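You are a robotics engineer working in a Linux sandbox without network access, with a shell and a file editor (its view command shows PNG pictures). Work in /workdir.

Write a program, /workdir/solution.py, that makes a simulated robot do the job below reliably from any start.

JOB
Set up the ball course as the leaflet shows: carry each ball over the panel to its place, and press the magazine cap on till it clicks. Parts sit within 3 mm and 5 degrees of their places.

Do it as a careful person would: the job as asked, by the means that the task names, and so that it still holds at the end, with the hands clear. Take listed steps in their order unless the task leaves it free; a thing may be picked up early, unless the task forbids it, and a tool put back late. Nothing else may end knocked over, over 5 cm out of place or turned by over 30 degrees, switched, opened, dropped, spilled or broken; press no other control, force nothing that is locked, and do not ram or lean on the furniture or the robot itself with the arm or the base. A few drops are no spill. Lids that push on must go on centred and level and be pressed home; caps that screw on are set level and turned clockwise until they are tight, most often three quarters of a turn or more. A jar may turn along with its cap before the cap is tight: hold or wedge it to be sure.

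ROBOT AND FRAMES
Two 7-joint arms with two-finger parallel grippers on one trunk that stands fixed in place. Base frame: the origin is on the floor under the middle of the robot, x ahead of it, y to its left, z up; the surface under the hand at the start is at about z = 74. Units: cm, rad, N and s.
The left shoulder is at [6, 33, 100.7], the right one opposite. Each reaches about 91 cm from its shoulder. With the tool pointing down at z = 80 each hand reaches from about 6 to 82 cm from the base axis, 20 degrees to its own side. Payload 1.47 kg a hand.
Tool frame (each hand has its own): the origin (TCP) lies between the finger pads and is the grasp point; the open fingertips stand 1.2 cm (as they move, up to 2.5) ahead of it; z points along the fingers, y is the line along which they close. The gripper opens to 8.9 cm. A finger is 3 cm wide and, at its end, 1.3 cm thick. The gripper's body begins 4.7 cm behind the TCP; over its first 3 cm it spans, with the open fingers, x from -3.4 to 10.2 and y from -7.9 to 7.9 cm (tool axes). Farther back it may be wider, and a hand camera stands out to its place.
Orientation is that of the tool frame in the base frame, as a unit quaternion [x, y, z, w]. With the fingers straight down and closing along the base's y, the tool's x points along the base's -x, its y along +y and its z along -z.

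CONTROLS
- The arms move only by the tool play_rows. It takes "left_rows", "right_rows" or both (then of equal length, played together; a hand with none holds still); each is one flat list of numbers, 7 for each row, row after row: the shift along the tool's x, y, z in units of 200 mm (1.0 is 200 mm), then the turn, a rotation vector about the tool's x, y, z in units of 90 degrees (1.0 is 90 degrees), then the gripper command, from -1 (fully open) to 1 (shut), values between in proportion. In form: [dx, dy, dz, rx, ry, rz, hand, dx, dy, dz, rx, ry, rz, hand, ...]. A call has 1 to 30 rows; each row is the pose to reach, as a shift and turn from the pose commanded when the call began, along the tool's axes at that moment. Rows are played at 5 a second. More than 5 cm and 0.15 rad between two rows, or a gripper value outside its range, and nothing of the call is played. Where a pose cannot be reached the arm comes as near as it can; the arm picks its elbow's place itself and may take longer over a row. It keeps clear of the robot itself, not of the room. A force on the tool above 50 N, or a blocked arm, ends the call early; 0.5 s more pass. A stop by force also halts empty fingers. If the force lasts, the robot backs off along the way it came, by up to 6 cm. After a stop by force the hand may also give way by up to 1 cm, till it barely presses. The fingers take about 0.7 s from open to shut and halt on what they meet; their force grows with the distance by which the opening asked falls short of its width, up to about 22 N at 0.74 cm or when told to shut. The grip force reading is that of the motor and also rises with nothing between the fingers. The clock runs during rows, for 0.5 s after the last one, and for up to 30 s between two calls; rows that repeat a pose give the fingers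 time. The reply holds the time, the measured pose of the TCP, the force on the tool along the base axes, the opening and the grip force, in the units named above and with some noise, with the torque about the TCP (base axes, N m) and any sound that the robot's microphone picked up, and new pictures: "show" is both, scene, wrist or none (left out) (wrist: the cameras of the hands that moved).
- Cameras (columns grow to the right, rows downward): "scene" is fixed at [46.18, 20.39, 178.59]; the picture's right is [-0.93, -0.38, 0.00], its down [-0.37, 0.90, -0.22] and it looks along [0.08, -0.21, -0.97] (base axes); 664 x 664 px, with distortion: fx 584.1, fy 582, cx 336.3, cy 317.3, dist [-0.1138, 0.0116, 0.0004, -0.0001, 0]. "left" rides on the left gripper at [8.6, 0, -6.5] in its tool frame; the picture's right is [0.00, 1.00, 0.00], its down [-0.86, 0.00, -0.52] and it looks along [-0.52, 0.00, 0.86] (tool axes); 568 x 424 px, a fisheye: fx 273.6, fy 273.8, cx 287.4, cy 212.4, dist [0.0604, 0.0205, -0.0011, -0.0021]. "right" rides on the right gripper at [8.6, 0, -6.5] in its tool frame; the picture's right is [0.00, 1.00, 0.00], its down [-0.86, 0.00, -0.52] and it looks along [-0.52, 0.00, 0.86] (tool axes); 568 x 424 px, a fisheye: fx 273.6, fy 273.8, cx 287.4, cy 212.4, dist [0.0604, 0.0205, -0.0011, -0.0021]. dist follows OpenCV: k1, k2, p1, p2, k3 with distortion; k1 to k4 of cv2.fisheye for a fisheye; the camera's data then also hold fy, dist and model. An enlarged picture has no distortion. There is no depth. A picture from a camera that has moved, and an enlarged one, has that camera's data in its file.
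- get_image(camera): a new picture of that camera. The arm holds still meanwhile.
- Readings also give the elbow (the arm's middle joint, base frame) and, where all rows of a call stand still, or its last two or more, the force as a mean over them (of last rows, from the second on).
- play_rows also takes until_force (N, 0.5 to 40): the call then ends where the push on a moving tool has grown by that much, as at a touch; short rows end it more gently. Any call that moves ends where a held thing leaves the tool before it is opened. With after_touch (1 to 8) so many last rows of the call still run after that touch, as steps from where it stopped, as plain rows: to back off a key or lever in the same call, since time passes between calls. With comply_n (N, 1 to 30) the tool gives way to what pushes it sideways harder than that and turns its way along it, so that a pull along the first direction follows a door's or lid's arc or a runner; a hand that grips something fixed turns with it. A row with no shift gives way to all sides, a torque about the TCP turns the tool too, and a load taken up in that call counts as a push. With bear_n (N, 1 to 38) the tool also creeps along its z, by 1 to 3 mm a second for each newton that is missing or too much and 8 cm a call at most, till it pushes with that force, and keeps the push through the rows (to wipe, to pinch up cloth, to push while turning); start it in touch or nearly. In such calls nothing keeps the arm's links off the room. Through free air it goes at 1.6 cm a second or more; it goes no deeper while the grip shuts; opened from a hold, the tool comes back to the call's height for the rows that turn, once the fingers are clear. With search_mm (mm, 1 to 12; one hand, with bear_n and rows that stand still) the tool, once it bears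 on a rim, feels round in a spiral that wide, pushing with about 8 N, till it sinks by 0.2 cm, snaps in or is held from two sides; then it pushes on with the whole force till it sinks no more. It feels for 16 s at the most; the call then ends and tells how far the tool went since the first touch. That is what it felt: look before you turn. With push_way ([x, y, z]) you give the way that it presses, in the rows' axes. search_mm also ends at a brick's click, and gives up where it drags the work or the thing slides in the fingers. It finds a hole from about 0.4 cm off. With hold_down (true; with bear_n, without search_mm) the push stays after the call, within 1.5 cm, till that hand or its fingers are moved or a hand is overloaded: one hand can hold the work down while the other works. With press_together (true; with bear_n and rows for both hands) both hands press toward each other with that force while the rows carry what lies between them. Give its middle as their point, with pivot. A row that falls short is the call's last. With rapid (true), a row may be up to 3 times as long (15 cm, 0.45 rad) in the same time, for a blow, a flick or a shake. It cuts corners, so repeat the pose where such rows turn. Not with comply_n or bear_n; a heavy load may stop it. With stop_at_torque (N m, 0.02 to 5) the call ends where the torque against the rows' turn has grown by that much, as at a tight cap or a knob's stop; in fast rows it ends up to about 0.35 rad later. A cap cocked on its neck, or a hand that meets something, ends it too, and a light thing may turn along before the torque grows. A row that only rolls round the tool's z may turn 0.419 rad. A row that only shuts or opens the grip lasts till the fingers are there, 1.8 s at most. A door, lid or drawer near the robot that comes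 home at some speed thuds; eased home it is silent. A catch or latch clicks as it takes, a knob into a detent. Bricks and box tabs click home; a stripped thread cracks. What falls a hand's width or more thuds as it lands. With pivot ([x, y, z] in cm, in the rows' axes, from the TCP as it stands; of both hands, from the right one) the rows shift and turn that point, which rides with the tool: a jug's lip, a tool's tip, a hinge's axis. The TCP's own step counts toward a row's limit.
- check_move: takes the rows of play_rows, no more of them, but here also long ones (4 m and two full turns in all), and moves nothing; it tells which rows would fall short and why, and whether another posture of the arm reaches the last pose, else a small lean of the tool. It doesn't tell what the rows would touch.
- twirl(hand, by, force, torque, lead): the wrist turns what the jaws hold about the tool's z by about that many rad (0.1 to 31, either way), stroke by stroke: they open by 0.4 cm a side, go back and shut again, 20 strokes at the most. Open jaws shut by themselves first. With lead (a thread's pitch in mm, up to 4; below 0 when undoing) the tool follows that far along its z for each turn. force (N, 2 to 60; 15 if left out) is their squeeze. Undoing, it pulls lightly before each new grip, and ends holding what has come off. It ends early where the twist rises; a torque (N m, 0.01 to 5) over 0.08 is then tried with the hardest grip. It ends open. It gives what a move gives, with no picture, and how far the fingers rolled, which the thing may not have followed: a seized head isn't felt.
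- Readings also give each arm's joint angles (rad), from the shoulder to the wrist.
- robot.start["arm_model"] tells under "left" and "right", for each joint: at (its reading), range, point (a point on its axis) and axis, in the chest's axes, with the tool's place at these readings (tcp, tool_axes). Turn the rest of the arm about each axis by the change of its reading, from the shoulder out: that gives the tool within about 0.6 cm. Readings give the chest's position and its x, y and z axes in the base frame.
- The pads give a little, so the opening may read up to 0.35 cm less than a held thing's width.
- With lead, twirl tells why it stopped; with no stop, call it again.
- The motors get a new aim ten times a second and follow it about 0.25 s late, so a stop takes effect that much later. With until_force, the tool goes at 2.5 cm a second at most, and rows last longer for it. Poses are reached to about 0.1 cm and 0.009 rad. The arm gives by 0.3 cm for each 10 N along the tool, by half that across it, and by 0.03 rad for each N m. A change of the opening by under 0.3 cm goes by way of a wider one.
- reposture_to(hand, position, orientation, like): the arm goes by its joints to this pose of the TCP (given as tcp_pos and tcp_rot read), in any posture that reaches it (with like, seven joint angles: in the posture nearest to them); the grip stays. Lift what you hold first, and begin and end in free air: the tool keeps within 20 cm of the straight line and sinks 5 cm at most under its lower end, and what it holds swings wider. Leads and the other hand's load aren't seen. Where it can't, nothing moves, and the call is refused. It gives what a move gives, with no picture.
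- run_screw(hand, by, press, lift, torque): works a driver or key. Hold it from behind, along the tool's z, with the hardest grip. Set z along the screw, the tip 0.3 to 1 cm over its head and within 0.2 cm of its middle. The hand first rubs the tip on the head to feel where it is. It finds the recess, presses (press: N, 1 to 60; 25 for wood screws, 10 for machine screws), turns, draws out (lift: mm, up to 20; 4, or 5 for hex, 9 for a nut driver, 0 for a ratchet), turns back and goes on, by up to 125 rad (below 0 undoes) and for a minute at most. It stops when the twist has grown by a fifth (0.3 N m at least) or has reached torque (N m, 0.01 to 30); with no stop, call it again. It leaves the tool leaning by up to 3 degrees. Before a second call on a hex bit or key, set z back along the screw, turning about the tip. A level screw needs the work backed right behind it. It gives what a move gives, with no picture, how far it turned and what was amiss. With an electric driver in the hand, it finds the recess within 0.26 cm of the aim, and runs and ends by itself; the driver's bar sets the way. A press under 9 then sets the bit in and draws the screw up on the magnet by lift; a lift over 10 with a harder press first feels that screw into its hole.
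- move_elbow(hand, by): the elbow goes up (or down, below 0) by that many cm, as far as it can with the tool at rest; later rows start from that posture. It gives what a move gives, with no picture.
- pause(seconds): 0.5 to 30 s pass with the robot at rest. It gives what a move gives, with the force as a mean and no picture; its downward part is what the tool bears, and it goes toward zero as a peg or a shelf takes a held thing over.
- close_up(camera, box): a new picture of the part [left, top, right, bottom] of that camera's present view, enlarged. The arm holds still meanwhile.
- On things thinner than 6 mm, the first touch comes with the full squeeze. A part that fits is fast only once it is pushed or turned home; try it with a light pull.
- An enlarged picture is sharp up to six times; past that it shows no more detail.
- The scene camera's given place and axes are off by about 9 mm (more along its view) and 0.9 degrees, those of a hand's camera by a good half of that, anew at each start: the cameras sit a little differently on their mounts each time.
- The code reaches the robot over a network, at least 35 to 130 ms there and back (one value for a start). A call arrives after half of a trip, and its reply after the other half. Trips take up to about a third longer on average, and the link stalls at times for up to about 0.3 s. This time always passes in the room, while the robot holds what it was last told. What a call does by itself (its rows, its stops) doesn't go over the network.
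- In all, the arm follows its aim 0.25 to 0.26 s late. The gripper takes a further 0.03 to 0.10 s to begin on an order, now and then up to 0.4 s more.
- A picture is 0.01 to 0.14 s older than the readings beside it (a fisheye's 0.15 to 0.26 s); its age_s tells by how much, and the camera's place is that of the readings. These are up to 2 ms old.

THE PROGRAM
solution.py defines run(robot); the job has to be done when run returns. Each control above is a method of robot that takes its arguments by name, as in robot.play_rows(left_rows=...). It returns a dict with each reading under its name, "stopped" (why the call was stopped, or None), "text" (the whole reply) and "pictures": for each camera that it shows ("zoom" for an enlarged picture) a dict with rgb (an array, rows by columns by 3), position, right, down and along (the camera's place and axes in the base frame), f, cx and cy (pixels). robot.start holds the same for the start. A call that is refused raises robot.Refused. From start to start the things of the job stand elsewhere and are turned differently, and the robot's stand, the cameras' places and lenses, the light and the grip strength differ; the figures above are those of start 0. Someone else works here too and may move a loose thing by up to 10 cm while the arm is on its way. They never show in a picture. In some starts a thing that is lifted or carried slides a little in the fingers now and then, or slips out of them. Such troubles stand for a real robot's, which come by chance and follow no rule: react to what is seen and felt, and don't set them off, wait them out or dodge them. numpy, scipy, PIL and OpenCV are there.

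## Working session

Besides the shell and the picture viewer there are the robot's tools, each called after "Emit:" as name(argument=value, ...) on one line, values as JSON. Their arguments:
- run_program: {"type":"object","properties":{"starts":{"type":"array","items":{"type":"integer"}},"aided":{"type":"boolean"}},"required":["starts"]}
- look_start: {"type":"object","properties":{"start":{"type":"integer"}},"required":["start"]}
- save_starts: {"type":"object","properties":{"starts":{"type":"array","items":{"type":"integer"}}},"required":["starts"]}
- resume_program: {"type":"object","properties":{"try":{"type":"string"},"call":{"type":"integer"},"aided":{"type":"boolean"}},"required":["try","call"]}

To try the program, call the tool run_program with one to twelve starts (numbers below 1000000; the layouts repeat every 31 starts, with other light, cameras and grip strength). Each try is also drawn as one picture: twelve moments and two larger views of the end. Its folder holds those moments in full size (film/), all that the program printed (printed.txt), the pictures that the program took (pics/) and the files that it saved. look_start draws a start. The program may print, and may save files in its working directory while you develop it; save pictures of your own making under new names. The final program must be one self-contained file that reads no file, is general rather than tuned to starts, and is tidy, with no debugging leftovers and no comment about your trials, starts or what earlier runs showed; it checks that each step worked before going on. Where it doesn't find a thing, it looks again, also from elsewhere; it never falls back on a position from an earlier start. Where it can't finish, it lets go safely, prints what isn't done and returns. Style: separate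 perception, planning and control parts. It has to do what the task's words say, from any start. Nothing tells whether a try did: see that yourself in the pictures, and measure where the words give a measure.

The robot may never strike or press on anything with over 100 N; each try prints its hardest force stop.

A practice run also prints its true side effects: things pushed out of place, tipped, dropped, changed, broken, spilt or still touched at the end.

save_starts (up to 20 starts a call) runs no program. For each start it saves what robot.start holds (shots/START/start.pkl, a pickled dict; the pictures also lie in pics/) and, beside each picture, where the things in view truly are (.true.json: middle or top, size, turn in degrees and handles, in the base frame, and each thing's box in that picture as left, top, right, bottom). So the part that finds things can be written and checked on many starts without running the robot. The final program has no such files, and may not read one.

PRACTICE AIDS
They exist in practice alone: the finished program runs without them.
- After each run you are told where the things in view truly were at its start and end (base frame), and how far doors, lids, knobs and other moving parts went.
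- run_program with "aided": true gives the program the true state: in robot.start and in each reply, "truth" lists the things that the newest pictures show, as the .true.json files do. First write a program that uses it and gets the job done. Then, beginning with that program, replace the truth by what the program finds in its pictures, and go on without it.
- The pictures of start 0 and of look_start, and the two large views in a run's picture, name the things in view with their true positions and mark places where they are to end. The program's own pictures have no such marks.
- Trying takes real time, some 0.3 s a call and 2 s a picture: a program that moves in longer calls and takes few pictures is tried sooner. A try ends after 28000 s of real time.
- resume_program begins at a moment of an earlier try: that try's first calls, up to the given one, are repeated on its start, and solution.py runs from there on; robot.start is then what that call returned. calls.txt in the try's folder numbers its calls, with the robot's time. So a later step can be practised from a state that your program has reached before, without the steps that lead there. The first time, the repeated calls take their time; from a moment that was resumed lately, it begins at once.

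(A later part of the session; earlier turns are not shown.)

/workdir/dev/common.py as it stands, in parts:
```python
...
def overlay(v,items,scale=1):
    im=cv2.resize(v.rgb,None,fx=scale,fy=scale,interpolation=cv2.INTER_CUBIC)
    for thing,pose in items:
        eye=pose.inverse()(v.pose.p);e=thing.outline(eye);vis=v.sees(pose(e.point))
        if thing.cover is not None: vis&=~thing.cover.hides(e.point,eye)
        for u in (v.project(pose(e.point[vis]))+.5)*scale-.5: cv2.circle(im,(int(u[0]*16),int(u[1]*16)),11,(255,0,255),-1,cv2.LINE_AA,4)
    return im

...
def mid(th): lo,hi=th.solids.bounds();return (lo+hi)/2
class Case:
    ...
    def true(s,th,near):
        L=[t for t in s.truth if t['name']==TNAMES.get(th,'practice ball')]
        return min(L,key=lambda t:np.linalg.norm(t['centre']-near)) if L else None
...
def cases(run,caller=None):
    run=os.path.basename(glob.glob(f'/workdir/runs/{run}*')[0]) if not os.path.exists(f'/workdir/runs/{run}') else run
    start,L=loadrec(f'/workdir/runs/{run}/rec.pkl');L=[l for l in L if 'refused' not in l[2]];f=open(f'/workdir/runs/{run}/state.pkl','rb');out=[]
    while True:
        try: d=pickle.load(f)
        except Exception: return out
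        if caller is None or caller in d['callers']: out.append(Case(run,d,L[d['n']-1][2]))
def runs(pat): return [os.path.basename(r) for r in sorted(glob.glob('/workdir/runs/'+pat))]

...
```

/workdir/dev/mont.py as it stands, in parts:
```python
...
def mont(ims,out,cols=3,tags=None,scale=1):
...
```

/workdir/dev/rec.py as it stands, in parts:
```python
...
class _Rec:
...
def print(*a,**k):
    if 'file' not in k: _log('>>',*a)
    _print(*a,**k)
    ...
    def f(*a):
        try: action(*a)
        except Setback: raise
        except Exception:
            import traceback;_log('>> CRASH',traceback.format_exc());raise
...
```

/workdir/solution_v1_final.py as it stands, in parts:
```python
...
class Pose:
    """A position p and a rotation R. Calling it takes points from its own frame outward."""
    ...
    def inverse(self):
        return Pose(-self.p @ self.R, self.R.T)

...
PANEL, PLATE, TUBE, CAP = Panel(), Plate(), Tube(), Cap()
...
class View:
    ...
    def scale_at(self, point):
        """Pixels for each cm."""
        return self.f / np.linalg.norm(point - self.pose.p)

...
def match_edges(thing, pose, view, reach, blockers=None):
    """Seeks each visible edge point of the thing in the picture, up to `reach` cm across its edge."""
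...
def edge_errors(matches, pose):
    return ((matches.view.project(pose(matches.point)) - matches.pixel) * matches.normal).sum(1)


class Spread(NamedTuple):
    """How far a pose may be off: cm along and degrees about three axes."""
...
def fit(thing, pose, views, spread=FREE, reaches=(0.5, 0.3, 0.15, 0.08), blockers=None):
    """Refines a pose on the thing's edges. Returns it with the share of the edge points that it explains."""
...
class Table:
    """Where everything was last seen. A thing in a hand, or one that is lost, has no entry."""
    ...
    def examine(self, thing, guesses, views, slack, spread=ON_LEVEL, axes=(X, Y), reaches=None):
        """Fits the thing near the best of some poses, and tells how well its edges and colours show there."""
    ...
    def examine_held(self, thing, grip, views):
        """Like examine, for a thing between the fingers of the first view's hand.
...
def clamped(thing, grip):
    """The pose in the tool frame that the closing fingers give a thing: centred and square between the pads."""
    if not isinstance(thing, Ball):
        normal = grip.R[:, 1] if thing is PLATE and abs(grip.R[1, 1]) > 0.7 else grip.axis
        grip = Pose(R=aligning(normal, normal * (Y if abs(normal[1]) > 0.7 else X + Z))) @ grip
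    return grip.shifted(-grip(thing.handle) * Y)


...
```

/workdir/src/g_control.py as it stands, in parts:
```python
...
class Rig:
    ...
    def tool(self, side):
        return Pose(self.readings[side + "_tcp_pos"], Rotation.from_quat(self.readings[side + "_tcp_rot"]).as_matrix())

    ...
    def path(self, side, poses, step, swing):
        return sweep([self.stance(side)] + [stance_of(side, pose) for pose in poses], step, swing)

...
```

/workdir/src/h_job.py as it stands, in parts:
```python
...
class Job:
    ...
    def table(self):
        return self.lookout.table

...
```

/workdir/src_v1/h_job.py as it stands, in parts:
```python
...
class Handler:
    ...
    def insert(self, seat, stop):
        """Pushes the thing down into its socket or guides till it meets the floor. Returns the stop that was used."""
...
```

Emit:
run_program(starts=[272,273,274,275,276,277,278,279,283,287,296,301], aided=true)

```text
start 272: the program ran to its end; ended at 455 s after 294 calls; force stops 0; side effects: none; picture: runs/040_start272/film.png
truly, at the start (base frame, cm): magazine tube middle [64.8, 24.2, 80.1], turned 140.0 degrees; tall ball stand middle [46.1, 6.1, 79.4], turned -87.0 degrees; short ball stand middle [64.7, 0.8, 77.4], turned 40.0 degrees; hurdle plate middle [36.0, 4.6, 79.0], turned -90.0 degrees; practice ball middle [67.6, -6.8, 75.9], turned 173.0 degrees; practice ball middle [40.0, -39.0, 75.9], turned -32.0 degrees; practice ball middle [35.5, -10.0, 75.9], turned -66.0 degrees; practice ball middle [34.4, -21.9, 75.9], turned 156.0 degrees; practice ball middle [49.4, -44.1, 75.9], turned -55.0 degrees; magazine cap middle [44.2, 17.3, 74.9], turned -162.0 degrees; parts rack middle [36.0, 11.6, 75.3], turned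 -90.0 degrees; ball rack middle [51.5, -28.5, 74.5], turned -90.0 degrees
truly, at the end (base frame, cm): magazine tube middle [55.5, 11.6, 83.7], turned 131.0 degrees; tall ball stand middle [59.5, -11.0, 82.8], turned -137.0 degrees; short ball stand middle [51.5, -11.0, 80.8], turned -8.0 degrees; hurdle plate middle [55.6, 0.0, 81.2], turned -180.0 degrees; practice ball middle [55.6, 11.6, 79.5], turned -127.0 degrees; practice ball middle [55.3, 11.6, 83.3], turned -18.0 degrees; practice ball middle [59.5, -11.0, 89.6], turned 165.0 degrees; practice ball middle [51.5, -11.0, 85.6], turned -35.0 degrees; magazine cap middle [55.5, 11.6, 89.9], turned 178.0 degrees
The ball course is set up.
real 789 cpu 97

start 273: the program ran to its end; ended at 517 s after 326 calls; force stops 0; side effects: none; picture: runs/040_start273/film.png
truly, at the start (base frame, cm): magazine tube middle [61.4, 35.7, 80.1], turned -121.0 degrees; tall ball stand middle [75.0, 15.7, 79.4], turned 57.0 degrees; short ball stand middle [48.7, -7.5, 77.4], turned -87.0 degrees; hurdle plate middle [53.0, 9.8, 79.0], turned -84.0 degrees; practice ball middle [47.8, -26.3, 75.9], turned 153.0 degrees; practice ball middle [79.5, -28.1, 75.9], turned -65.0 degrees; practice ball middle [48.3, -15.6, 75.9], turned -114.0 degrees; practice ball middle [46.6, -33.0, 75.9], turned -21.0 degrees; practice ball middle [71.2, -40.0, 75.9], turned 167.0 degrees; magazine cap middle [79.2, -2.8, 74.9], turned -178.0 degrees; parts rack middle [52.3, 16.8, 75.3], turned -84.0 degrees; ball rack middle [61.5, -28.5, 74.5], turned -90.0 degrees
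truly, at the end (base frame, cm): magazine tube middle [65.5, 11.5, 83.7], turned -142.0 degrees; tall ball stand middle [69.5, -11.0, 82.8], turned 107.0 degrees; short ball stand middle [61.5, -11.0, 80.8], turned -97.0 degrees; hurdle plate middle [65.6, 0.1, 81.2], turned -180.0 degrees; practice ball middle [65.5, 11.7, 79.5], turned -168.0 degrees; practice ball middle [65.6, 11.4, 83.3], turned 28.0 degrees; practice ball middle [69.5, -11.0, 89.6], turned 0.0 degrees; practice ball middle [61.5, -11.0, 85.6], turned -123.0 degrees; magazine cap middle [65.5, 11.5, 89.9], turned -158.0 degrees
The ball course is set up.
real 885 cpu 107

start 274: the program ran to its end; ended at 450 s after 299 calls; force stops 0; side effects: none; picture: runs/040_start274/film.png
truly, at the start (base frame, cm): magazine tube middle [60.5, 22.8, 80.1], turned -59.0 degrees; tall ball stand middle [39.5, 10.2, 79.4], turned 178.0 degrees; short ball stand middle [49.2, 28.1, 77.4], turned 49.0 degrees; hurdle plate middle [33.0, 1.4, 79.0], turned -86.0 degrees; practice ball middle [39.4, -11.9, 75.9], turned -151.0 degrees; practice ball middle [32.8, -22.4, 75.9], turned 95.0 degrees; practice ball middle [40.3, -18.5, 75.9], turned 1.0 degrees; practice ball middle [49.9, -44.2, 75.9], turned -54.0 degrees; practice ball middle [63.0, -34.2, 75.9], turned 30.0 degrees; magazine cap middle [32.2, 27.5, 74.9], turned 61.0 degrees; ball rack middle [46.5, -33.5, 74.5], turned -90.0 degrees; parts rack middle [32.6, 8.4, 75.3], turned -86.0 degrees; leaflet middle [79.9, -13.2, 87.3], turned -87.0 degrees; ring binder middle [72.5, -62.0, 89.9], turned -90.0 degrees
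truly, at the end (base frame, cm): magazine tube middle [50.5, 6.5, 83.7], turned -80.0 degrees; tall ball stand middle [54.5, -16.0, 82.8], turned 158.0 degrees; short ball stand middle [46.5, -16.0, 80.8], turned 9.0 degrees; hurdle plate middle [50.6, -4.9, 81.2], turned -180.0 degrees; practice ball middle [50.6, 6.6, 79.5], turned -100.0 degrees; practice ball middle [50.4, 6.5, 83.3], turned 127.0 degrees; practice ball middle [50.6, 6.7, 87.1], turned 51.0 degrees; practice ball middle [54.5, -16.0, 89.6], turned 46.0 degrees; practice ball middle [46.5, -16.0, 85.6], turned 71.0 degrees; magazine cap middle [50.5, 6.5, 89.9], turned 61.0 degrees; ball rack middle [46.5, -33.5, 74.5], turned -90.0 degrees
The ball course is set up.
real 766 cpu 87

start 275: the program ran to its end; ended at 458 s after 302 calls; force stops 0; side effects: none; picture: runs/040_start275/film.png
truly, at the start (base frame, cm): magazine tube middle [55.9, 27.9, 80.1], turned -161.0 degrees; tall ball stand middle [66.2, 27.9, 79.4], turned 48.0 degrees; short ball stand middle [67.0, 19.4, 75.5], turned 93.0 degrees; hurdle plate middle [42.9, 7.5, 79.0], turned -90.0 degrees; practice ball middle [71.8, -18.1, 75.9], turned -78.0 degrees; practice ball middle [68.3, -9.4, 75.9], turned -167.0 degrees; practice ball middle [43.9, -8.7, 75.9], turned -71.0 degrees; practice ball middle [37.4, -10.6, 75.9], turned -115.0 degrees; practice ball middle [58.8, -34.8, 75.9], turned 18.0 degrees; magazine cap middle [49.6, 42.2, 74.9], turned 131.0 degrees; parts rack middle [43.0, 14.5, 75.3], turned -90.0 degrees; ball rack middle [51.5, -23.5, 74.5], turned -90.0 degrees
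truly, at the end (base frame, cm): magazine tube middle [55.5, 16.5, 83.7], turned -170.0 degrees; tall ball stand middle [59.5, -6.0, 82.8], turned 8.0 degrees; short ball stand middle [51.5, -6.0, 80.8], turned 80.0 degrees; hurdle plate middle [55.6, 5.0, 81.2], turned -180.0 degrees; practice ball middle [55.6, 16.4, 79.5], turned -37.0 degrees; practice ball middle [55.3, 16.5, 83.3], turned -120.0 degrees; practice ball middle [59.5, -6.0, 89.6], turned -135.0 degrees; practice ball middle [51.5, -6.0, 85.6], turned 88.0 degrees; magazine cap middle [55.5, 16.5, 89.9], turned 93.0 degrees
The ball course is set up.
real 793 cpu 88

start 276: the program ran to its end; ended at 514 s after 327 calls; force stops 0; side effects: none; picture: runs/040_start276/film.png
truly, at the start (base frame, cm): magazine tube middle [61.3, 21.3, 80.1], turned -67.0 degrees; tall ball stand middle [30.5, -11.7, 79.4], turned 116.0 degrees; short ball stand middle [49.4, 32.1, 77.4], turned 7.0 degrees; hurdle plate middle [36.1, 4.4, 79.0], turned -89.0 degrees; practice ball middle [34.3, -13.1, 75.9], turned -9.0 degrees; practice ball middle [40.3, -9.0, 75.9], turned 103.0 degrees; practice ball middle [68.2, -26.6, 75.9], turned -133.0 degrees; practice ball middle [38.8, -16.0, 75.9], turned -123.0 degrees; practice ball middle [30.1, -30.5, 75.9], turned -102.0 degrees; magazine cap middle [61.6, -5.2, 74.9], turned 121.0 degrees; parts rack middle [35.9, 11.4, 75.3], turned -89.0 degrees; ball rack middle [46.5, -33.5, 74.5], turned -90.0 degrees
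truly, at the end (base frame, cm): magazine tube middle [50.5, 6.5, 83.7], turned -87.0 degrees; tall ball stand middle [54.5, -16.0, 82.8], turned 86.0 degrees; short ball stand middle [46.5, -16.0, 80.8], turned -43.0 degrees; hurdle plate middle [50.6, -5.0, 81.2], turned -180.0 degrees; practice ball middle [50.6, 6.5, 79.5], turned 42.0 degrees; practice ball middle [50.3, 6.4, 83.3], turned 148.0 degrees; practice ball middle [50.6, 6.6, 87.1], turned -100.0 degrees; practice ball middle [54.5, -16.0, 89.6], turned -110.0 degrees; practice ball middle [46.5, -16.0, 85.6], turned -71.0 degrees; magazine cap middle [50.5, 6.5, 89.9], turned -138.0 degrees; ball rack middle [46.5, -33.5, 74.5], turned -90.0 degrees
The ball course is set up.
real 970 cpu 182

start 277: the program ran to its end; ended at 471 s after 321 calls; force stops 0; side effects: none; picture: runs/040_start277/film.png
truly, at the start (base frame, cm): magazine tube middle [66.7, 17.7, 80.1], turned 19.0 degrees; tall ball stand middle [40.9, 2.4, 79.4], turned -167.0 degrees; short ball stand middle [31.6, 31.6, 77.4], turned 64.0 degrees; hurdle plate middle [33.0, 6.7, 79.0], turned -84.0 degrees; practice ball middle [46.8, -40.1, 75.9], turned 153.0 degrees; practice ball middle [40.0, -5.0, 75.9], turned -135.0 degrees; practice ball middle [66.4, -23.1, 75.9], turned 179.0 degrees; practice ball middle [59.2, -24.7, 75.9], turned 117.0 degrees; practice ball middle [35.1, -12.0, 75.9], turned 125.0 degrees; magazine cap middle [50.1, 34.3, 74.9], turned 167.0 degrees; ball rack middle [46.5, -28.5, 74.5], turned -90.0 degrees; parts rack middle [32.2, 13.7, 75.3], turned -84.0 degrees
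truly, at the end (base frame, cm): magazine tube middle [50.4, 11.5, 83.7], turned 0.0 degrees; tall ball stand middle [54.5, -11.0, 82.8], turned 162.0 degrees; short ball stand middle [46.5, -11.0, 80.8], turned 14.0 degrees; hurdle plate middle [50.5, 0.0, 81.2], turned 0.0 degrees; practice ball middle [50.4, 11.4, 79.5], turned -105.0 degrees; practice ball middle [50.5, 11.6, 83.3], turned -91.0 degrees; practice ball middle [54.5, -11.0, 89.6], turned 147.0 degrees; practice ball middle [46.5, -11.0, 85.6], turned 95.0 degrees; magazine cap middle [50.4, 11.5, 89.9], turned 128.0 degrees; ball rack middle [46.5, -28.5, 74.5], turned -90.0 degrees
The ball course is set up.
real 901 cpu 125

start 278: the program ran to its end; ended at 402 s after 216 calls; force stops 0; side effects: none; picture: runs/040_start278/film.png
truly, at the start (base frame, cm): magazine tube middle [73.2, 32.4, 80.1], turned 83.0 degrees; tall ball stand middle [77.4, 10.8, 79.4], turned 6.0 degrees; short ball stand middle [66.7, 38.9, 77.4], turned -2.0 degrees; hurdle plate middle [46.0, 16.7, 79.0], turned -88.0 degrees; practice ball middle [57.0, -22.9, 76.4], turned -117.0 degrees; practice ball middle [76.9, -15.3, 75.9], turned -122.0 degrees; practice ball middle [54.8, 0.5, 75.9], turned -161.0 degrees; practice ball middle [55.5, -9.6, 75.9], turned -92.0 degrees; practice ball middle [45.0, -29.3, 75.9], turned 60.0 degrees; magazine cap middle [55.9, 28.4, 74.9], turned 106.0 degrees; parts rack middle [45.7, 23.7, 75.3], turned -88.0 degrees; ball rack middle [60.8, -27.8, 74.5], turned -83.0 degrees
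truly, at the end (base frame, cm): magazine tube middle [73.2, 32.4, 80.1], turned 83.0 degrees; tall ball stand middle [77.4, 10.8, 79.4], turned 6.0 degrees; short ball stand middle [66.7, 38.9, 77.4], turned -2.0 degrees; hurdle plate middle [46.8, 17.0, 79.0], turned -88.0 degrees; practice ball middle [57.0, -22.9, 76.4], turned -117.0 degrees; practice ball middle [76.9, -15.3, 75.9], turned -122.0 degrees; practice ball middle [54.8, 0.5, 75.9], turned -161.0 degrees; practice ball middle [55.5, -9.6, 75.9], turned -92.0 degrees; practice ball middle [45.0, -29.3, 75.9], turned 60.0 degrees; magazine cap middle [55.9, 28.4, 74.9], turned 106.0 degrees; parts rack middle [45.8, 23.7, 75.3], turned -88.0 degrees
Setback: the hurdle plate slid in the fingers.
Setback: the hurdle plate slid in the fingers.
Setback: the hurdle plate slid in the fingers.
Setback: the hurdle plate slid in the fingers.
Setback: the hurdle plate slid in the fingers.
Setback: the hurdle plate slid in the fingers.
Not in place: hurdle plate, tube, black ball, white ball, red ball, cap, short stand, tall stand, orange ball, green ball
real 852 cpu 184

start 279: the program ran to its end; ended at 473 s after 307 calls; force stops 0; side effects: none; picture: runs/040_start279/film.png
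truly, at the start (base frame, cm): magazine tube middle [66.1, 31.1, 80.1], turned -91.0 degrees; tall ball stand middle [53.0, 34.3, 79.4], turned -29.0 degrees; short ball stand middle [53.6, 22.7, 75.5], turned 85.0 degrees; hurdle plate middle [47.5, 8.4, 79.0], turned -89.0 degrees; practice ball middle [47.4, -15.9, 75.9], turned 104.0 degrees; practice ball middle [83.4, -13.8, 75.9], turned -177.0 degrees; practice ball middle [54.9, -17.2, 75.9], turned 60.0 degrees; practice ball middle [48.0, -4.2, 75.9], turned 62.0 degrees; practice ball middle [60.7, -44.3, 75.9], turned 19.0 degrees; magazine cap middle [82.0, 22.3, 74.9], turned 174.0 degrees; parts rack middle [47.3, 15.4, 75.3], turned -89.0 degrees; ball rack middle [61.5, -28.5, 74.5], turned -90.0 degrees
truly, at the end (base frame, cm): magazine tube middle [65.4, 11.5, 83.7], turned -110.0 degrees; tall ball stand middle [69.5, -10.9, 82.8], turned -59.0 degrees; short ball stand middle [61.5, -11.0, 80.8], turned 105.0 degrees; hurdle plate middle [65.6, 0.0, 81.2], turned 180.0 degrees; practice ball middle [65.5, 11.6, 79.5], turned 134.0 degrees; practice ball middle [65.3, 11.4, 83.3], turned -162.0 degrees; practice ball middle [69.5, -10.9, 89.6], turned 41.0 degrees; practice ball middle [61.5, -11.0, 85.6], turned 59.0 degrees; magazine cap middle [65.4, 11.5, 89.9], turned 165.0 degrees
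The ball course is set up.
real 795 cpu 94

start 283: the program ran to its end; ended at 477 s after 319 calls; force stops 0; side effects: none; picture: runs/040_start283/film.png
truly, at the start (base frame, cm): magazine tube middle [79.5, 11.6, 80.1], turned 157.0 degrees; tall ball stand middle [55.0, 12.5, 79.4], turned 88.0 degrees; short ball stand middle [48.9, 34.2, 77.4], turned -89.0 degrees; hurdle plate middle [45.5, -1.2, 79.0], turned -94.0 degrees; practice ball middle [55.1, -11.0, 75.9], turned 21.0 degrees; practice ball middle [48.3, -17.0, 75.9], turned 57.0 degrees; practice ball middle [71.6, -39.4, 76.4], turned 9.0 degrees; practice ball middle [48.0, -23.5, 75.9], turned -3.0 degrees; practice ball middle [77.2, -12.2, 75.9], turned 121.0 degrees; magazine cap middle [54.5, 25.6, 74.9], turned -126.0 degrees; parts rack middle [46.0, 5.8, 75.3], turned -94.0 degrees; ball rack middle [63.3, -32.1, 74.5], turned -103.0 degrees
truly, at the end (base frame, cm): magazine tube middle [65.5, 11.6, 83.7], turned 157.0 degrees; tall ball stand middle [69.5, -11.0, 82.8], turned 58.0 degrees; short ball stand middle [61.5, -10.9, 80.8], turned -129.0 degrees; hurdle plate middle [65.6, 0.0, 81.2], turned -180.0 degrees; practice ball middle [65.5, 11.7, 79.5], turned 1.0 degrees; practice ball middle [65.5, 11.4, 83.3], turned 99.0 degrees; practice ball middle [69.5, -11.0, 89.6], turned 7.0 degrees; practice ball middle [61.5, -10.9, 85.6], turned 149.0 degrees; magazine cap middle [65.5, 11.6, 89.9], turned -136.0 degrees
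The ball course is set up.
real 805 cpu 92

start 287: the program ran to its end; ended at 598 s after 384 calls; force stops 0; side effects: none; picture: runs/040_start287/film.png
truly, at the start (base frame, cm): magazine tube middle [61.1, 23.3, 80.1], turned 141.0 degrees; tall ball stand middle [33.8, 4.0, 79.4], turned -39.0 degrees; short ball stand middle [45.9, 6.5, 77.4], turned -176.0 degrees; hurdle plate middle [39.0, 3.0, 79.0], turned -90.0 degrees; practice ball middle [41.9, -17.5, 75.9], turned -174.0 degrees; practice ball middle [62.5, -30.2, 76.4], turned 120.0 degrees; practice ball middle [51.9, -49.9, 75.9], turned -100.0 degrees; practice ball middle [43.2, -8.7, 75.9], turned 84.0 degrees; practice ball middle [69.7, -16.3, 75.9], turned -140.0 degrees; magazine cap middle [69.4, 6.1, 74.9], turned 118.0 degrees; ball rack middle [52.3, -32.8, 74.5], turned -92.0 degrees; parts rack middle [39.0, 10.0, 75.3], turned -90.0 degrees; ring binder middle [77.5, -62.0, 89.9], turned -90.0 degrees
truly, at the end (base frame, cm): magazine tube middle [55.5, 6.5, 83.7], turned 121.0 degrees; tall ball stand middle [59.5, -16.0, 82.8], turned -69.0 degrees; short ball stand middle [51.5, -16.0, 80.8], turned 163.0 degrees; hurdle plate middle [55.6, -5.0, 81.2], turned 180.0 degrees; practice ball middle [55.4, 6.5, 79.5], turned -173.0 degrees; practice ball middle [55.6, 6.4, 83.3], turned 146.0 degrees; practice ball middle [59.5, -16.0, 89.6], turned 93.0 degrees; practice ball middle [51.5, -16.0, 85.6], turned -180.0 degrees; magazine cap middle [55.5, 6.5, 89.9], turned -15.0 degrees; ball rack middle [52.3, -32.8, 74.5], turned -92.0 degrees
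Setback: the cap slipped out of the fingers.
Setback: the cap lies the other way round.
The ball course is set up.
real 935 cpu 122

start 296: the program ran to its end; ended at 452 s after 302 calls; force stops 0; side effects: none; picture: runs/040_start296/film.png
truly, at the start (base frame, cm): magazine tube middle [60.5, 39.0, 80.1], turned -169.0 degrees; tall ball stand middle [38.2, 33.6, 79.4], turned -175.0 degrees; short ball stand middle [56.5, 24.1, 77.4], turned -146.0 degrees; hurdle plate middle [26.3, 18.5, 79.0], turned -100.0 degrees; practice ball middle [42.5, -4.6, 75.9], turned -117.0 degrees; practice ball middle [32.6, 1.5, 75.9], turned -95.0 degrees; practice ball middle [56.0, 3.7, 75.9], turned 96.0 degrees; practice ball middle [38.9, -24.5, 75.9], turned -141.0 degrees; practice ball middle [29.4, -27.6, 75.9], turned -98.0 degrees; magazine cap middle [49.3, 46.2, 74.9], turned -49.0 degrees; ball rack middle [41.5, -13.5, 74.5], turned -90.0 degrees; parts rack middle [27.5, 25.4, 75.3], turned -100.0 degrees; leaflet middle [74.9, 10.2, 87.3], turned -88.0 degrees; ring binder middle [67.5, -42.0, 89.9], turned -90.0 degrees
truly, at the end (base frame, cm): magazine tube middle [45.5, 26.5, 83.7], turned 170.0 degrees; tall ball stand middle [49.5, 4.0, 82.8], turned 146.0 degrees; short ball stand middle [41.5, 4.0, 80.8], turned -176.0 degrees; hurdle plate middle [45.6, 15.0, 81.2], turned -180.0 degrees; practice ball middle [45.7, 26.5, 79.5], turned -38.0 degrees; practice ball middle [45.4, 26.5, 83.3], turned -80.0 degrees; practice ball middle [49.5, 4.0, 89.6], turned 170.0 degrees; practice ball middle [41.5, 4.0, 85.6], turned -58.0 degrees; magazine cap middle [45.5, 26.5, 89.9], turned -81.0 degrees; parts rack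 middle [27.5, 25.4, 75.3], turned -100.0 degrees; ring binder middle [67.5, -42.0, 89.9], turned -90.0 degrees
The ball course is set up.
real 762 cpu 88

start 301: the program ran to its end; ended at 552 s after 317 calls; force stops 0; side effects: none; picture: runs/040_start301/film.png
truly, at the start (base frame, cm): magazine tube middle [62.0, 22.5, 80.1], turned 61.0 degrees; tall ball stand middle [47.3, 39.2, 79.4], turned 13.0 degrees; short ball stand middle [64.0, 13.3, 77.4], turned -23.0 degrees; hurdle plate middle [35.7, 10.2, 79.0], turned -100.0 degrees; practice ball middle [60.4, -6.3, 75.9], turned 99.0 degrees; practice ball middle [39.8, -0.4, 75.9], turned -167.0 degrees; practice ball middle [31.6, -6.1, 75.9], turned 148.0 degrees; practice ball middle [53.9, -39.9, 75.9], turned -135.0 degrees; practice ball middle [31.5, -13.3, 75.9], turned 116.0 degrees; magazine cap middle [62.3, 3.5, 74.9], turned 147.0 degrees; parts rack middle [37.0, 17.1, 75.3], turned -100.0 degrees; ball rack middle [46.5, -23.5, 74.5], turned -90.0 degrees; leaflet middle [80.4, 14.4, 87.3], turned -89.0 degrees
truly, at the end (base frame, cm): magazine tube middle [50.5, 16.5, 83.7], turned 51.0 degrees; tall ball stand middle [54.5, -6.0, 82.8], turned -37.0 degrees; short ball stand middle [46.5, -6.0, 80.8], turned -43.0 degrees; hurdle plate middle [50.6, 5.0, 81.2], turned 180.0 degrees; practice ball middle [50.5, 16.7, 79.5], turned 85.0 degrees; practice ball middle [50.5, 16.4, 83.3], turned -174.0 degrees; practice ball middle [54.5, -6.0, 89.6], turned -105.0 degrees; practice ball middle [46.5, -6.0, 85.6], turned 106.0 degrees; magazine cap middle [50.5, 16.5, 89.9], turned 137.0 degrees
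The ball course is set up.
real 1004 cpu 225
```

```bash
cd /workdir && grep -vE "9v " runs/040_start278/dev.log | cut -c1-170 | head -75
```

```text
 22  23 PLAN hurdle plate left 0.4 gap 2.00 [ 46.  17.  83. -88.   0.  -0.] [66.  5. 85.  0.  0. -0.]
 28  56    ex hurdle plate 1v 0.87 0.90 [ 0.4 -0.3 -0. ] [-0. -0. -8.] at [45.99 16.71 74.8 ] TERR [-0.1  0.1  0.5] t0
 28  56    ex cap 1v 0.92 1.00 [ 0.3 -0.6 -0. ] [-0.  0.  0.] at [55.94 28.35 74.  ] TERR [ 0.4 -0.5 -0. ] t0
 30  59    ex hurdle plate 1vz 0.93 0.90 [-0.1  0.7 -0.2] [-6. -4.  2.] at [45.97 16.77 74.78] TERR [-0.4  1.   0.3] t0
 34  66    ex hurdle plate 1vz 0.92 0.90 [  0.9   1.9 -14.3] [-27.   7. -13.] at [45.94 16.94 76.43] TERR [  1.6   3.8 -14.2] t0
 34  66    ex hurdle plate 1vz 0.90 0.91 [  0.9   2.  -14.3] [-26.   7. -13.] at [45.94 16.94 76.44] TERR [  1.6   3.8 -14.2] t0
 34  66   grip [-0.13  0.    9.23] [-2.   0.  14.3] [-0. 27.  0.] open 0.61
 34  66 >> Setback: the hurdle plate slid in the fingers.
 34  66   over [-1.3  1.6 16.6] F [ 0.  -0.9 -0.8]
 54  93 PLAN hurdle plate left 0.4 gap 2.00 [ 46.  17.  83. -88.   0.   0.] [66.  5. 85.  0.  0. -0.]
 60 126    ex hurdle plate 1v 0.96 0.90 [ 0.2 -0.  -0. ] [ -0.  -0. -10.] at [46.06 16.64 74.78] TERR [ 0.5 -0.3  0.3] t0
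 60 126    ex cap 1v 0.93 1.00 [-0.1 -0.8 -0. ] [-0.  0. -0.] at [55.91 28.36 74.  ] TERR [ 0.1 -0.4 -0. ] t0
 62 129    ex hurdle plate 1vz 0.99 0.90 [-0.1  0.5 -0.2] [-4.  0.  3.] at [46.06 16.69 74.76] TERR [0.4 0.4 0.1] t0
 67 137    ex hurdle plate 1vz 0.90 0.95 [  0.8   2.3 -12.6] [-14.   6. -12.] at [46.08 16.92 76.32] TERR [  0.8   3.2 -13.3] t0
 67 137    ex hurdle plate 1vz 0.90 0.95 [  0.8   2.4 -12.8] [-14.   6. -12.] at [46.08 16.92 76.29] TERR [  0.8   3.3 -13.6] t0
 67 137   grip [-0.27  0.    9.23] [-2.5  0.  12.5] [-0. 13.  0.] open 0.61
 67 137 >> Setback: the hurdle plate slid in the fingers.
 67 137   over [-0.6  2.2 15.6] F [-0.3  0.1 -0.5]
 87 164 PLAN hurdle plate left 0.4 gap 2.00 [ 46.  17.  83. -88.   1.   0.] [66.  5. 85.  0.  0. -0.]
 93 190    ex hurdle plate 1v 0.98 0.90 [ 0.5 -0.1 -0. ] [-0. -0. -8.] at [46.05 16.59 74.76] TERR [0.4 0.3 0.1] t0
 93 190    ex cap 1v 0.94 0.82 [ 0.1 -0.4 -0. ] [-0.  0. -0.] at [55.89 28.39 74.  ] TERR [-0.1 -0.1 -0. ] t0
 95 194    ex hurdle plate 1vz 0.93 0.90 [-0.8  0.5 -0.1] [4. 3. 0.] at [45.97 16.64 74.75] TERR [-0.3  0.7 -0. ] t0
 99 200    ex hurdle plate 1vz 0.91 0.94 [  0.9   2.6 -12.5] [-22.   4. -12.] at [46.18 16.87 76.5 ] TERR [  0.9   3.  -12.5] t0
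 99 200    ex hurdle plate 1vz 0.89 0.95 [  0.9   2.8 -14.3] [-28.   5. -11.] at [46.18 16.9  76.32] TERR [  0.9   3.5 -14.3] t0
 99 200   grip [-0.41 -0.    9.26] [-2.7  0.  12.4] [-0. 22.  0.] open 0.61
 99 200 >> Setback: the hurdle plate slid in the fingers.
 99 200   over [ 1.2  2.3 17.6] F [-0.2  0.  -0.4]
100 203    call play_rows None stopped in row 6 (left hand): the force on the tool changed by as much as was asked; the c
119 226 PLAN hurdle plate left 1.2 gap 2.00 [ 47.  17.  83. -88.   0.  -9.] [66.  5. 85.  0.  0. -0.]
125 248    ex hurdle plate 1v 0.89 0.88 [ 0.4  0.2 -0. ] [-0. -0. -4.] at [45.89 16.81 74.84] TERR [-0.1  0.4  0.3] t9
125 248    ex cap 1v 0.88 1.00 [ 0.5 -0.7 -0. ] [-0.  0.  0.] at [55.97 28.36 74.  ] TERR [ 0.7 -0.4 -0. ] t0
127 251    ex hurdle plate 1vz 0.94 0.87 [ 0.1 -0.  -0.2] [-9. -4.  2.] at [45.89 16.81 74.82] TERR [-0.2  0.8  0.1] t9
132 259    ex hurdle plate 1vz 0.90 0.89 [ -1.5   2.2 -14.5] [-29.   8.  -4.] at [45.69 16.91 76.3 ] TERR [ -1.1   4.1 -15.1] t9
132 259    ex hurdle plate 1vz 0.90 0.89 [ -1.5   2.2 -14.5] [-29.   8.  -4.] at [45.69 16.91 76.3 ] TERR [ -1.1   4.1 -15.1] t9
132 259   grip [-0.22 -0.    9.38] [-2.5 -0.  14.5] [ 0. 27.  0.] open 0.60
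132 259 >> Setback: the hurdle plate slid in the fingers.
132 259   over [-2.9  1.  15. ] F [ 0.   0.3 -0.8]
152 286 PLAN hurdle plate left 1.2 gap 2.00 [ 47.  17.  83. -88.   1.  -9.] [66.  5. 85.  0.  0. -0.]
158 308    ex hurdle plate 1v 0.51 0.75 [ 0.   3.1 -0. ] [ 0.  0. -4.] at [46.2  16.94 74.82] TERR [1.8 2.1 0.1] t12
158 308    ex cap 1v 0.81 1.00 [ 0.3 -0.9 -0. ] [-0.  0. -0.] at [55.94 28.32 74.  ] TERR [ 0.4 -0.8 -0. ] t0
160 311    ex hurdle plate 1vz 0.57 0.80 [-3.1 -0.6 -0.1] [11. 34. -1.] at [45.89 16.88 74.81] TERR [ 0.2  1.  -0.2] t12
164 318    ex hurdle plate 1vz 0.88 0.95 [ -2.3   1.2 -13.7] [-43.   9.   2.] at [46.01 17.05 76.42] TERR [ -1.5   3.6 -14.2] t11
164 318    ex hurdle plate 1vz 0.88 0.95 [ -2.5   1.3 -14.5] [-46.   9.   3.] at [46.   17.06 76.34] TERR [ -1.6   3.8 -15. ] t11
164 318   grip [-0.16  0.    9.35] [-1.3  0.  13.9] [-0. 43.  0.] open 0.59
164 318 >> Setback: the hurdle plate slid in the fingers.
164 318   over [ 0.9  1.7 16.2] F [-0.2 -0.2 -1.2]
184 345 PLAN hurdle plate left 1.4 gap 2.00 [ 48.  17.  83. -87.  -0. -11.] [66.  5. 85.  0.  0. -0.]
190 364    ex hurdle plate 1v 0.61 0.82 [0.4 1.9 0. ] [0. 0. 1.] at [46.13 17.01 74.81] TERR [ 1.6  1.4 -0.2] t13
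190 364    ex cap 1v 0.87 1.00 [ 0.7 -0.7 -0. ] [-0.  0.  0.] at [55.93 28.36 74.  ] TERR [ 0.3 -0.4 -0. ] t0
192 368    ex hurdle plate 1vz 0.80 0.78 [-2.3 -1.3 -0.2] [-6. 24. -5.] at [45.89 16.88 74.79] TERR [ 0.2  0.3 -0.6] t13
196 374    ex hurdle plate 1vz 0.92 0.91 [ -2.5   1.9 -14.8] [-40.   9.  -0.] at [45.62 17.11 76.23] TERR [ -2.3   4.2 -15.3] t13
196 374    ex hurdle plate 1vz 0.92 0.90 [ -2.5   1.9 -14.5] [-39.   8.  -1.] at [45.62 17.1  76.26] TERR [ -2.3   4.1 -15. ] t13
196 374   grip [-0.21  0.    9.49] [-2.1 -0.  15. ] [ 0. 39. -0.] open 0.59
196 374 >> Setback: the hurdle plate slid in the fingers.
196 374   over [-3.5  2.2 14.6] F [ 0.8  0.6 -0.4]
216 401 >> Not in place: hurdle plate, tube, black ball, white ball, red ball, cap, short stand, tall stand, orange ball, green ball
216 401 >> real 852 cpu 184
```

```bash
cd /workdir/dev && cat > /tmp/a.py <<'EOF'
from common import *
C=cases('040_start278','measure_grip');ims=[]
for c in C[:1]:
    v=c.view;tool=v.tool
    print(c.n,c.grip.p,v.lens.get('age_s'),v.size,v.f,c.true(PLATE,tool.p))
    g=clamped(PLATE,c.grip)
    s=c.table.examine_held(PLATE,g,[v])
    print(s.edges,(tool.inverse()@s.pose).p)
    ims+=[v.rgb,overlay(v,[(PLATE,tool@g)]),overlay(v,[(PLATE,s.pose)])]
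    print(c.d['cams']['left'])
mont(ims,'/workdir/v/a.png',3)
EOF
python3 -c "import sys;sys.path.insert(0,'.');exec(open('/tmp/a.py').read())"
```

```text
34 [ 0.07 -0.    7.79] 0.241 [568 568] 338.4 {'name': 'hurdle plate', 'centre': [45.8, 16.7, 82.1], 'size': [12.0, 0.6, 8.5], 'yaw': -88.0, 'tilt': 0, 'foot_top_z': [77.9, 86.4]}
0.9166666666666666 [-0.13 -0.1   9.23]
((array([ 0.37,  0.32, -1.3 ]), array([[ 1.  , -0.  , -0.  ],
       [ 0.  ,  1.  ,  0.01],
       [ 0.  , -0.01,  1.  ]])), array([ 0.15, -0.06, -0.02,  0.  ,  0.  , -0.  ]), array([176.07, 169.05, 164.33], dtype=float32))
```

View /workdir/v/a.png

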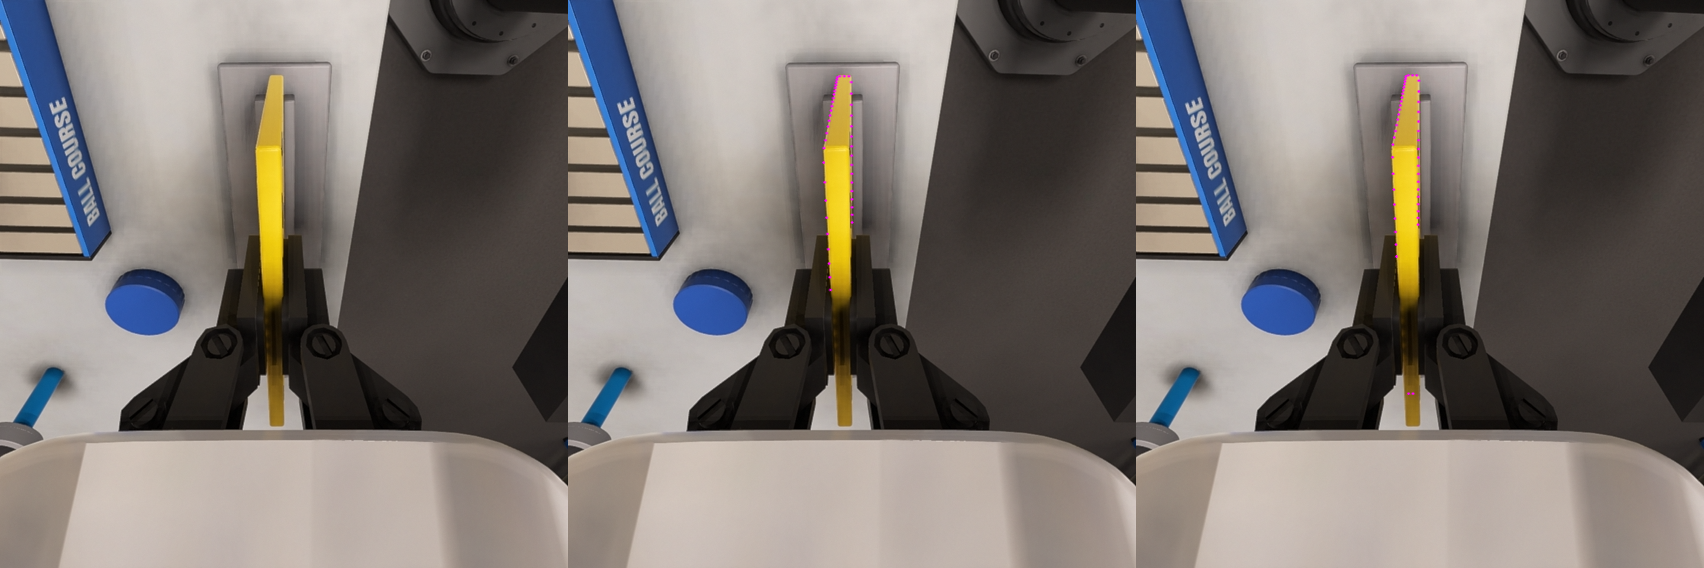

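```bash
cd /workdir/dev && cat > /tmp/collect.py <<'EOF'
from common import *
from multiprocessing import Pool
def one(run):
    out=[]
    try: C=cases(run,'measure_grip')
    except Exception as e: return out
    i=0
    while i<len(C):
        c=C[i];grp=[c]
        if i+1<len(C) and C[i+1].n==c.n+1 and C[i+1].d['camera']!=c.d['camera']: grp.append(C[i+1]);i+=1
        i+=1
        if c.thing is None: continue
        tool=Pose(*c.d['tool']);t=None
        for g in grp: t=t or g.true(c.thing,(tool@c.grip)(mid(c.thing)))
        if t is None or np.linalg.norm(t['centre']-(tool@c.grip)(mid(c.thing)))>6: continue
        out.append(dict(run=run,n=c.n,thing=c.thing.name,callers=c.callers,t=t,ds=[(g.d,{'pictures':g.reply['pictures']}) for g in grp]))
    return out
R=runs('03[2458]_*')+runs('040_*')
with Pool(4) as p: A=sum(p.map(one,R,1),[])
pickle.dump(A,open('/workdir/dev/grips.pkl','wb'))
print(len(A),Counter((a['thing'],len(a['ds'])) for a in A))
EOF
nproc; free -g | head -2; time python3 -c "import sys;sys.path.insert(0,'.');exec(open('/tmp/collect.py').read())"; ls -la grips.pkl
```

```text
2
               total        used        free      shared  buff/cache   available
Mem:               3           0           3           0           0           3
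1205 Counter({('tall stand', 2): 106, ('short stand', 2): 103, ('orange ball', 1): 100, ('white ball', 1): 98, ('hurdle plate', 2): 96, ('tube', 2): 96, ('black ball', 1): 96, ('red ball', 1): 96, ('green ball', 1): 94, ('hurdle plate', 1): 56, ('short stand', 1): 56, ('cap', 1): 54, ('cap', 2): 54, ('tall stand', 1): 52, ('tube', 1): 48})
-rw-r--r-- 1 agent agent 1614795922 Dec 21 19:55 grips.pkl
real	0m15.131s
user	0m11.799s
sys	0m11.347s
```

```bash
cd /workdir/dev && cat > /tmp/split.py <<'EOF'
import pickle,os
A=pickle.load(open('/workdir/dev/grips.pkl','rb'));os.makedirs('/workdir/dev/grips',exist_ok=True)
for th in {a['thing'] for a in A}: pickle.dump([a for a in A if a['thing']==th],open('/workdir/dev/grips/%s.pkl'%th.replace(' ','_'),'wb'))
EOF
python3 /tmp/split.py && rm grips.pkl && cat > gt.py <<'EOF'
from common import *
def load(name,nv=None):
    for a in pickle.load(open('/workdir/dev/grips/%s.pkl'%name.replace(' ','_'),'rb')):
        if nv is None or len(a['ds'])==nv: yield a,[Case(a['run'],d,r) for d,r in a['ds']]
def evaluate(name,nv,f,show=4.0):
    E=[]
    for a,C in load(name,nv):
        c=C[0];V=[x.view for x in C];tool=V[0].tool
        s=f(c.table,c.thing,clamped(c.thing,c.grip),V)
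        g=clamped(c.thing,tool.inverse()@s.pose)
        e=10*(g(c.thing.middle)-tool.inverse()(a['t']['centre']));e0=10*(c.grip(c.thing.middle)-tool.inverse()(a['t']['centre']))
        E.append(e)
        if np.linalg.norm(e)>show: print('   ',a['run'],a['n'],'%.2f'%s.edges,e.round(1),'prior',e0.round(1))
    E=np.array(E);print(name,nv,len(E),'mean',E.mean(0),'sd',E.std(0),'max',abs(E).max(0),flush=True)
EOF
cat > /tmp/a.py <<'EOF'
from gt import *
for name in ('hurdle plate','tube','cap','short stand','tall stand'):
    evaluate(name,1,Table.examine_held)
evaluate('hurdle plate',2,Table.examine_held,2.5)
EOF
time python3 -c "import sys;sys.path.insert(0,'.');exec(open('/tmp/a.py').read())"
```

```text
    040_start278 34 0.92 [-3.9 -0.4 14.2] prior [-0.7 -0.4 -0.2]
    040_start278 67 0.90 [-3.4  0.3 13.3] prior [-0.3  0.3  0.7]
    040_start278 99 0.91 [-3.   0.2 12.5] prior [0.6 0.2 0. ]
    040_start278 132 0.90 [-4.3 -0.2 15. ] prior [-0.6 -0.2  0.4]
    040_start278 164 0.88 [-3.6 -0.6 14.2] prior [-0.5 -0.6  0.2]
    040_start278 196 0.92 [-4.4  0.  15.4] prior [-0.6  0.   0.4]
    040_start279 34 0.93 [-1.9  0.   5.6] prior [-0.4  0.   0.2]
    040_start283 57 1.00 [-1.4 -0.4  5.9] prior [ 0.3 -0.4  0.6]
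hurdle plate 1 56 mean [-1.09 -0.03  2.69] sd [1.11 0.34 4.16] max [ 4.41  0.66 15.4 ]
tube 1 48 mean [ 0.23  0.16 -0.65] sd [0.46 0.33 0.45] max [1.63 0.85 1.35]
cap 1 54 mean [-0.13 -0.04 -0.25] sd [0.49 0.34 0.44] max [1.43 0.8  1.18]
    032_start208 330 0.15 [-14.1  -0.1   9.5] prior [-14.   -0.1  10.3]
    032_start208 372 0.13 [-18.2   0.4  19.5] prior [-17.2   0.4  17.8]
    032_start208 406 0.14 [-19.4  -0.3  23.7] prior [-16.   -0.3  17.6]
    034_start223 204 0.19 [ 2.5 -1.3 -9.1] prior [ 0.6 -1.3 -8.1]
short stand 1 56 mean [-1.44  0.08  1.09] sd [3.84 0.43 4.37] max [19.4   1.28 23.69]
tall stand 1 52 mean [-0.46  0.01  0.39] sd [0.54 0.48 0.55] max [2.38 1.24 2.21]
hurdle plate 2 96 mean [-0.39  0.09  0.53] sd [0.51 0.35 0.52] max [1.44 0.75 1.7 ]
real	4m44.995s
user	4m31.841s
sys	0m8.280s
```

```bash
cd /workdir/dev && cat > /tmp/a.py <<'EOF'
from gt import *
D=list(load('hurdle plate',1))
import gt
gt.load=lambda *a:D
def variant(sh,sw):
    def f(table,thing,grip,views):
        tool=views[0].tool
        return table.examine(thing,[tool@grip],views,0,Spread(sh,sw,tool.R))
    return f
for sh,sw in [((0.5,0.05,0.5),(0.4,4,0.4)),((0.5,0.2,0.5),(0.4,4,0.4)),((0.5,0.2,0.5),(1,4,1)),((0.1,0.05,0.1),(0.4,4,0.4)),((0.1,0.1,0.1),(0.8,2,0.8)),((0.06,0.1,0.06),(0.8,2,0.8))]:
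    print(sh,sw);evaluate('hurdle plate',1,variant(sh,sw),5)
# apparent thickness
for a,C in D[::3]+D[-12:]:
    c=C[0];v=c.view;tool=v.tool;g=clamped(PLATE,c.grip)
    pose,_=fit(PLATE,tool@g,[v],Spread((0.02,0.2,0.02),(1,.3,1),tool.R),(0.15,0.1))
    m=match_edges(PLATE,pose,v,0.1);e=edge_errors(m,pose)/v.scale_at(pose(m.point).mean(0))*10
    side=abs(m.normal[:,0])>.7
    print(a['run'],'thicker by %.2f mm'%(np.median(e[side&(m.normal[:,0]>0)])+np.median(e[side&(m.normal[:,0]<0)])),v.camera.fault.p,len(m.point),m.sought)
EOF
time python3 -c "import sys;sys.path.insert(0,'.');exec(open('/tmp/a.py').read())"
```

```text
(0.5, 0.05, 0.5) (0.4, 4, 0.4)
    040_start278 34 0.92 [-3.9 -0.4 14.2] prior [-0.7 -0.4 -0.2]
    040_start278 67 0.90 [-3.4  0.3 13.3] prior [-0.3  0.3  0.7]
    040_start278 99 0.91 [-3.   0.2 12.5] prior [0.6 0.2 0. ]
    040_start278 132 0.90 [-4.3 -0.2 15. ] prior [-0.6 -0.2  0.4]
    040_start278 164 0.88 [-3.6 -0.6 14.2] prior [-0.5 -0.6  0.2]
    040_start278 196 0.92 [-4.4  0.  15.4] prior [-0.6  0.   0.4]
    040_start279 34 0.93 [-1.9  0.   5.6] prior [-0.4  0.   0.2]
    040_start283 57 1.00 [-1.4 -0.4  5.9] prior [ 0.3 -0.4  0.6]
hurdle plate 1 56 mean [-1.09 -0.03  2.69] sd [1.11 0.34 4.16] max [ 4.41  0.66 15.4 ]
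(0.5, 0.2, 0.5) (0.4, 4, 0.4)
    040_start278 34 0.92 [-3.7 -0.4 13.5] prior [-0.7 -0.4 -0.2]
    040_start278 67 0.90 [-3.4  0.3 13.2] prior [-0.3  0.3  0.7]
    040_start278 99 0.91 [-3.1  0.2 12.6] prior [0.6 0.2 0. ]
    040_start278 132 0.90 [-4.3 -0.2 15.1] prior [-0.6 -0.2  0.4]
    040_start278 164 0.90 [-3.5 -0.6 14. ] prior [-0.5 -0.6  0.2]
    040_start278 196 0.90 [-4.3  0.  15. ] prior [-0.6  0.   0.4]
    040_start279 34 0.93 [-1.9  0.   5.4] prior [-0.4  0.   0.2]
    040_start283 57 1.00 [-1.4 -0.4  5.9] prior [ 0.3 -0.4  0.6]
hurdle plate 1 56 mean [-1.11 -0.03  2.71] sd [1.12 0.34 4.09] max [ 4.34  0.66 15.12]
(0.5, 0.2, 0.5) (1, 4, 1)
    040_start278 34 0.92 [-4.  -0.4 14.5] prior [-0.7 -0.4 -0.2]
    040_start278 67 0.90 [-3.5  0.3 13.6] prior [-0.3  0.3  0.7]
    040_start278 99 0.91 [-3.1  0.2 12.5] prior [0.6 0.2 0. ]
    040_start278 132 0.90 [-4.4 -0.2 15.5] prior [-0.6 -0.2  0.4]
    040_start278 164 0.88 [-3.8 -0.6 14.9] prior [-0.5 -0.6  0.2]
    040_start278 196 0.92 [-4.4  0.  15.4] prior [-0.6  0.   0.4]
    040_start279 34 0.93 [-2.   0.   5.9] prior [-0.4  0.   0.2]
    040_start283 57 1.00 [-1.5 -0.4  6.2] prior [ 0.3 -0.4  0.6]
hurdle plate 1 56 mean [-1.14 -0.03  2.81] sd [1.16 0.34 4.23] max [ 4.43  0.66 15.49]
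(0.1, 0.05, 0.1) (0.4, 4, 0.4)
    032_start210 35 0.47 [ -1.5   0.  -25.1] prior [  1.3   0.  -26.3]
hurdle plate 1 56 mean [-0.71 -0.03  0.76] sd [0.57 0.34 3.62] max [ 1.78  0.66 25.07]
(0.1, 0.1, 0.1) (0.8, 2, 0.8)
    032_start210 35 0.40 [ -1.3   0.  -25.3] prior [  1.3   0.  -26.3]
hurdle plate 1 56 mean [-0.7  -0.03  0.75] sd [0.57 0.34 3.65] max [ 1.81  0.66 25.29]
(0.06, 0.1, 0.06) (0.8, 2, 0.8)
    032_start210 35 0.43 [ -1.5   0.  -25.9] prior [  1.3   0.  -26.3]
hurdle plate 1 56 mean [-0.6  -0.03  0.39] sd [0.56 0.34 3.62] max [ 1.61  0.66 25.9 ]
032_start186 thicker by 0.14 mm [ 0.   -0.15 -0.47] 53 55
032_start196 thicker by 0.15 mm [ 0.06  0.3  -0.05] 57 58
032_start203 thicker by 0.15 mm [ 0.09 -0.18 -0.59] 56 58
032_start210 thicker by 0.07 mm [-0.06  0.21  0.51] 60 60
032_start214 thicker by 0.37 mm [-0.33  0.18  0.15] 51 51
034_start220 thicker by 0.11 mm [-0.24 -0.2   0.2 ] 59 59
034_start224 thicker by 0.14 mm [-0.3   0.1   1.63] 43 51
034_start229 thicker by 0.18 mm [ 0.15 -0.39 -0.31] 60 60
034_start233 thicker by 0.13 mm [ 0.08  0.35 -0.41] 55 55
035_start236 thicker by 0.06 mm [ 0.05 -0.32 -0.71] 63 63
035_start239 thicker by -0.03 mm [ 0.43  0.07 -0.16] 51 51
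035_start243 thicker by 0.10 mm [ 0.22  0.01 -0.39] 61 61
035_start248 thicker by 0.03 mm [ 0.53 -0.05  0.14] 48 48
040_start272 thicker by 0.07 mm [0.27 0.16 0.04] 59 59
040_start275 thicker by 0.03 mm [ 0.75  0.25 -0.1 ] 49 50
040_start278 thicker by 0.58 mm [ 0.37  0.32 -1.3 ] 44 46
040_start278 thicker by 0.16 mm [ 0.37  0.32 -1.3 ] 54 55
040_start279 thicker by 0.06 mm [-0.22 -0.34 -0.63] 56 56
040_start296 thicker by 0.09 mm [ 0.28  0.21 -1.26] 56 56
040_start277 thicker by 0.12 mm [ 0.27 -0.29 -0.6 ] 59 60
040_start278 thicker by 0.58 mm [ 0.37  0.32 -1.3 ] 44 46
040_start278 thicker by 0.74 mm [ 0.37  0.32 -1.3 ] 44 47
040_start278 thicker by 0.59 mm [ 0.37  0.32 -1.3 ] 43 47
040_start278 thicker by 0.16 mm [ 0.37  0.32 -1.3 ] 54 55
040_start278 thicker by 0.16 mm [ 0.37  0.32 -1.3 ] 44 45
040_start278 thicker by 0.21 mm [ 0.37  0.32 -1.3 ] 54 55
040_start279 thicker by 0.06 mm [-0.22 -0.34 -0.63] 56 56
040_start283 thicker by 0.05 mm [-0.59 -0.53 -0.11] 50 50
040_start287 thicker by 0.24 mm [0.35 0.11 1.73] 28 28
040_start296 thicker by 0.09 mm [ 0.28  0.21 -1.26] 56 56
040_start301 thicker by 0.08 mm [0.19 0.48 0.53] 61 61
real	0m29.061s
user	0m26.721s
sys	0m2.545s
```

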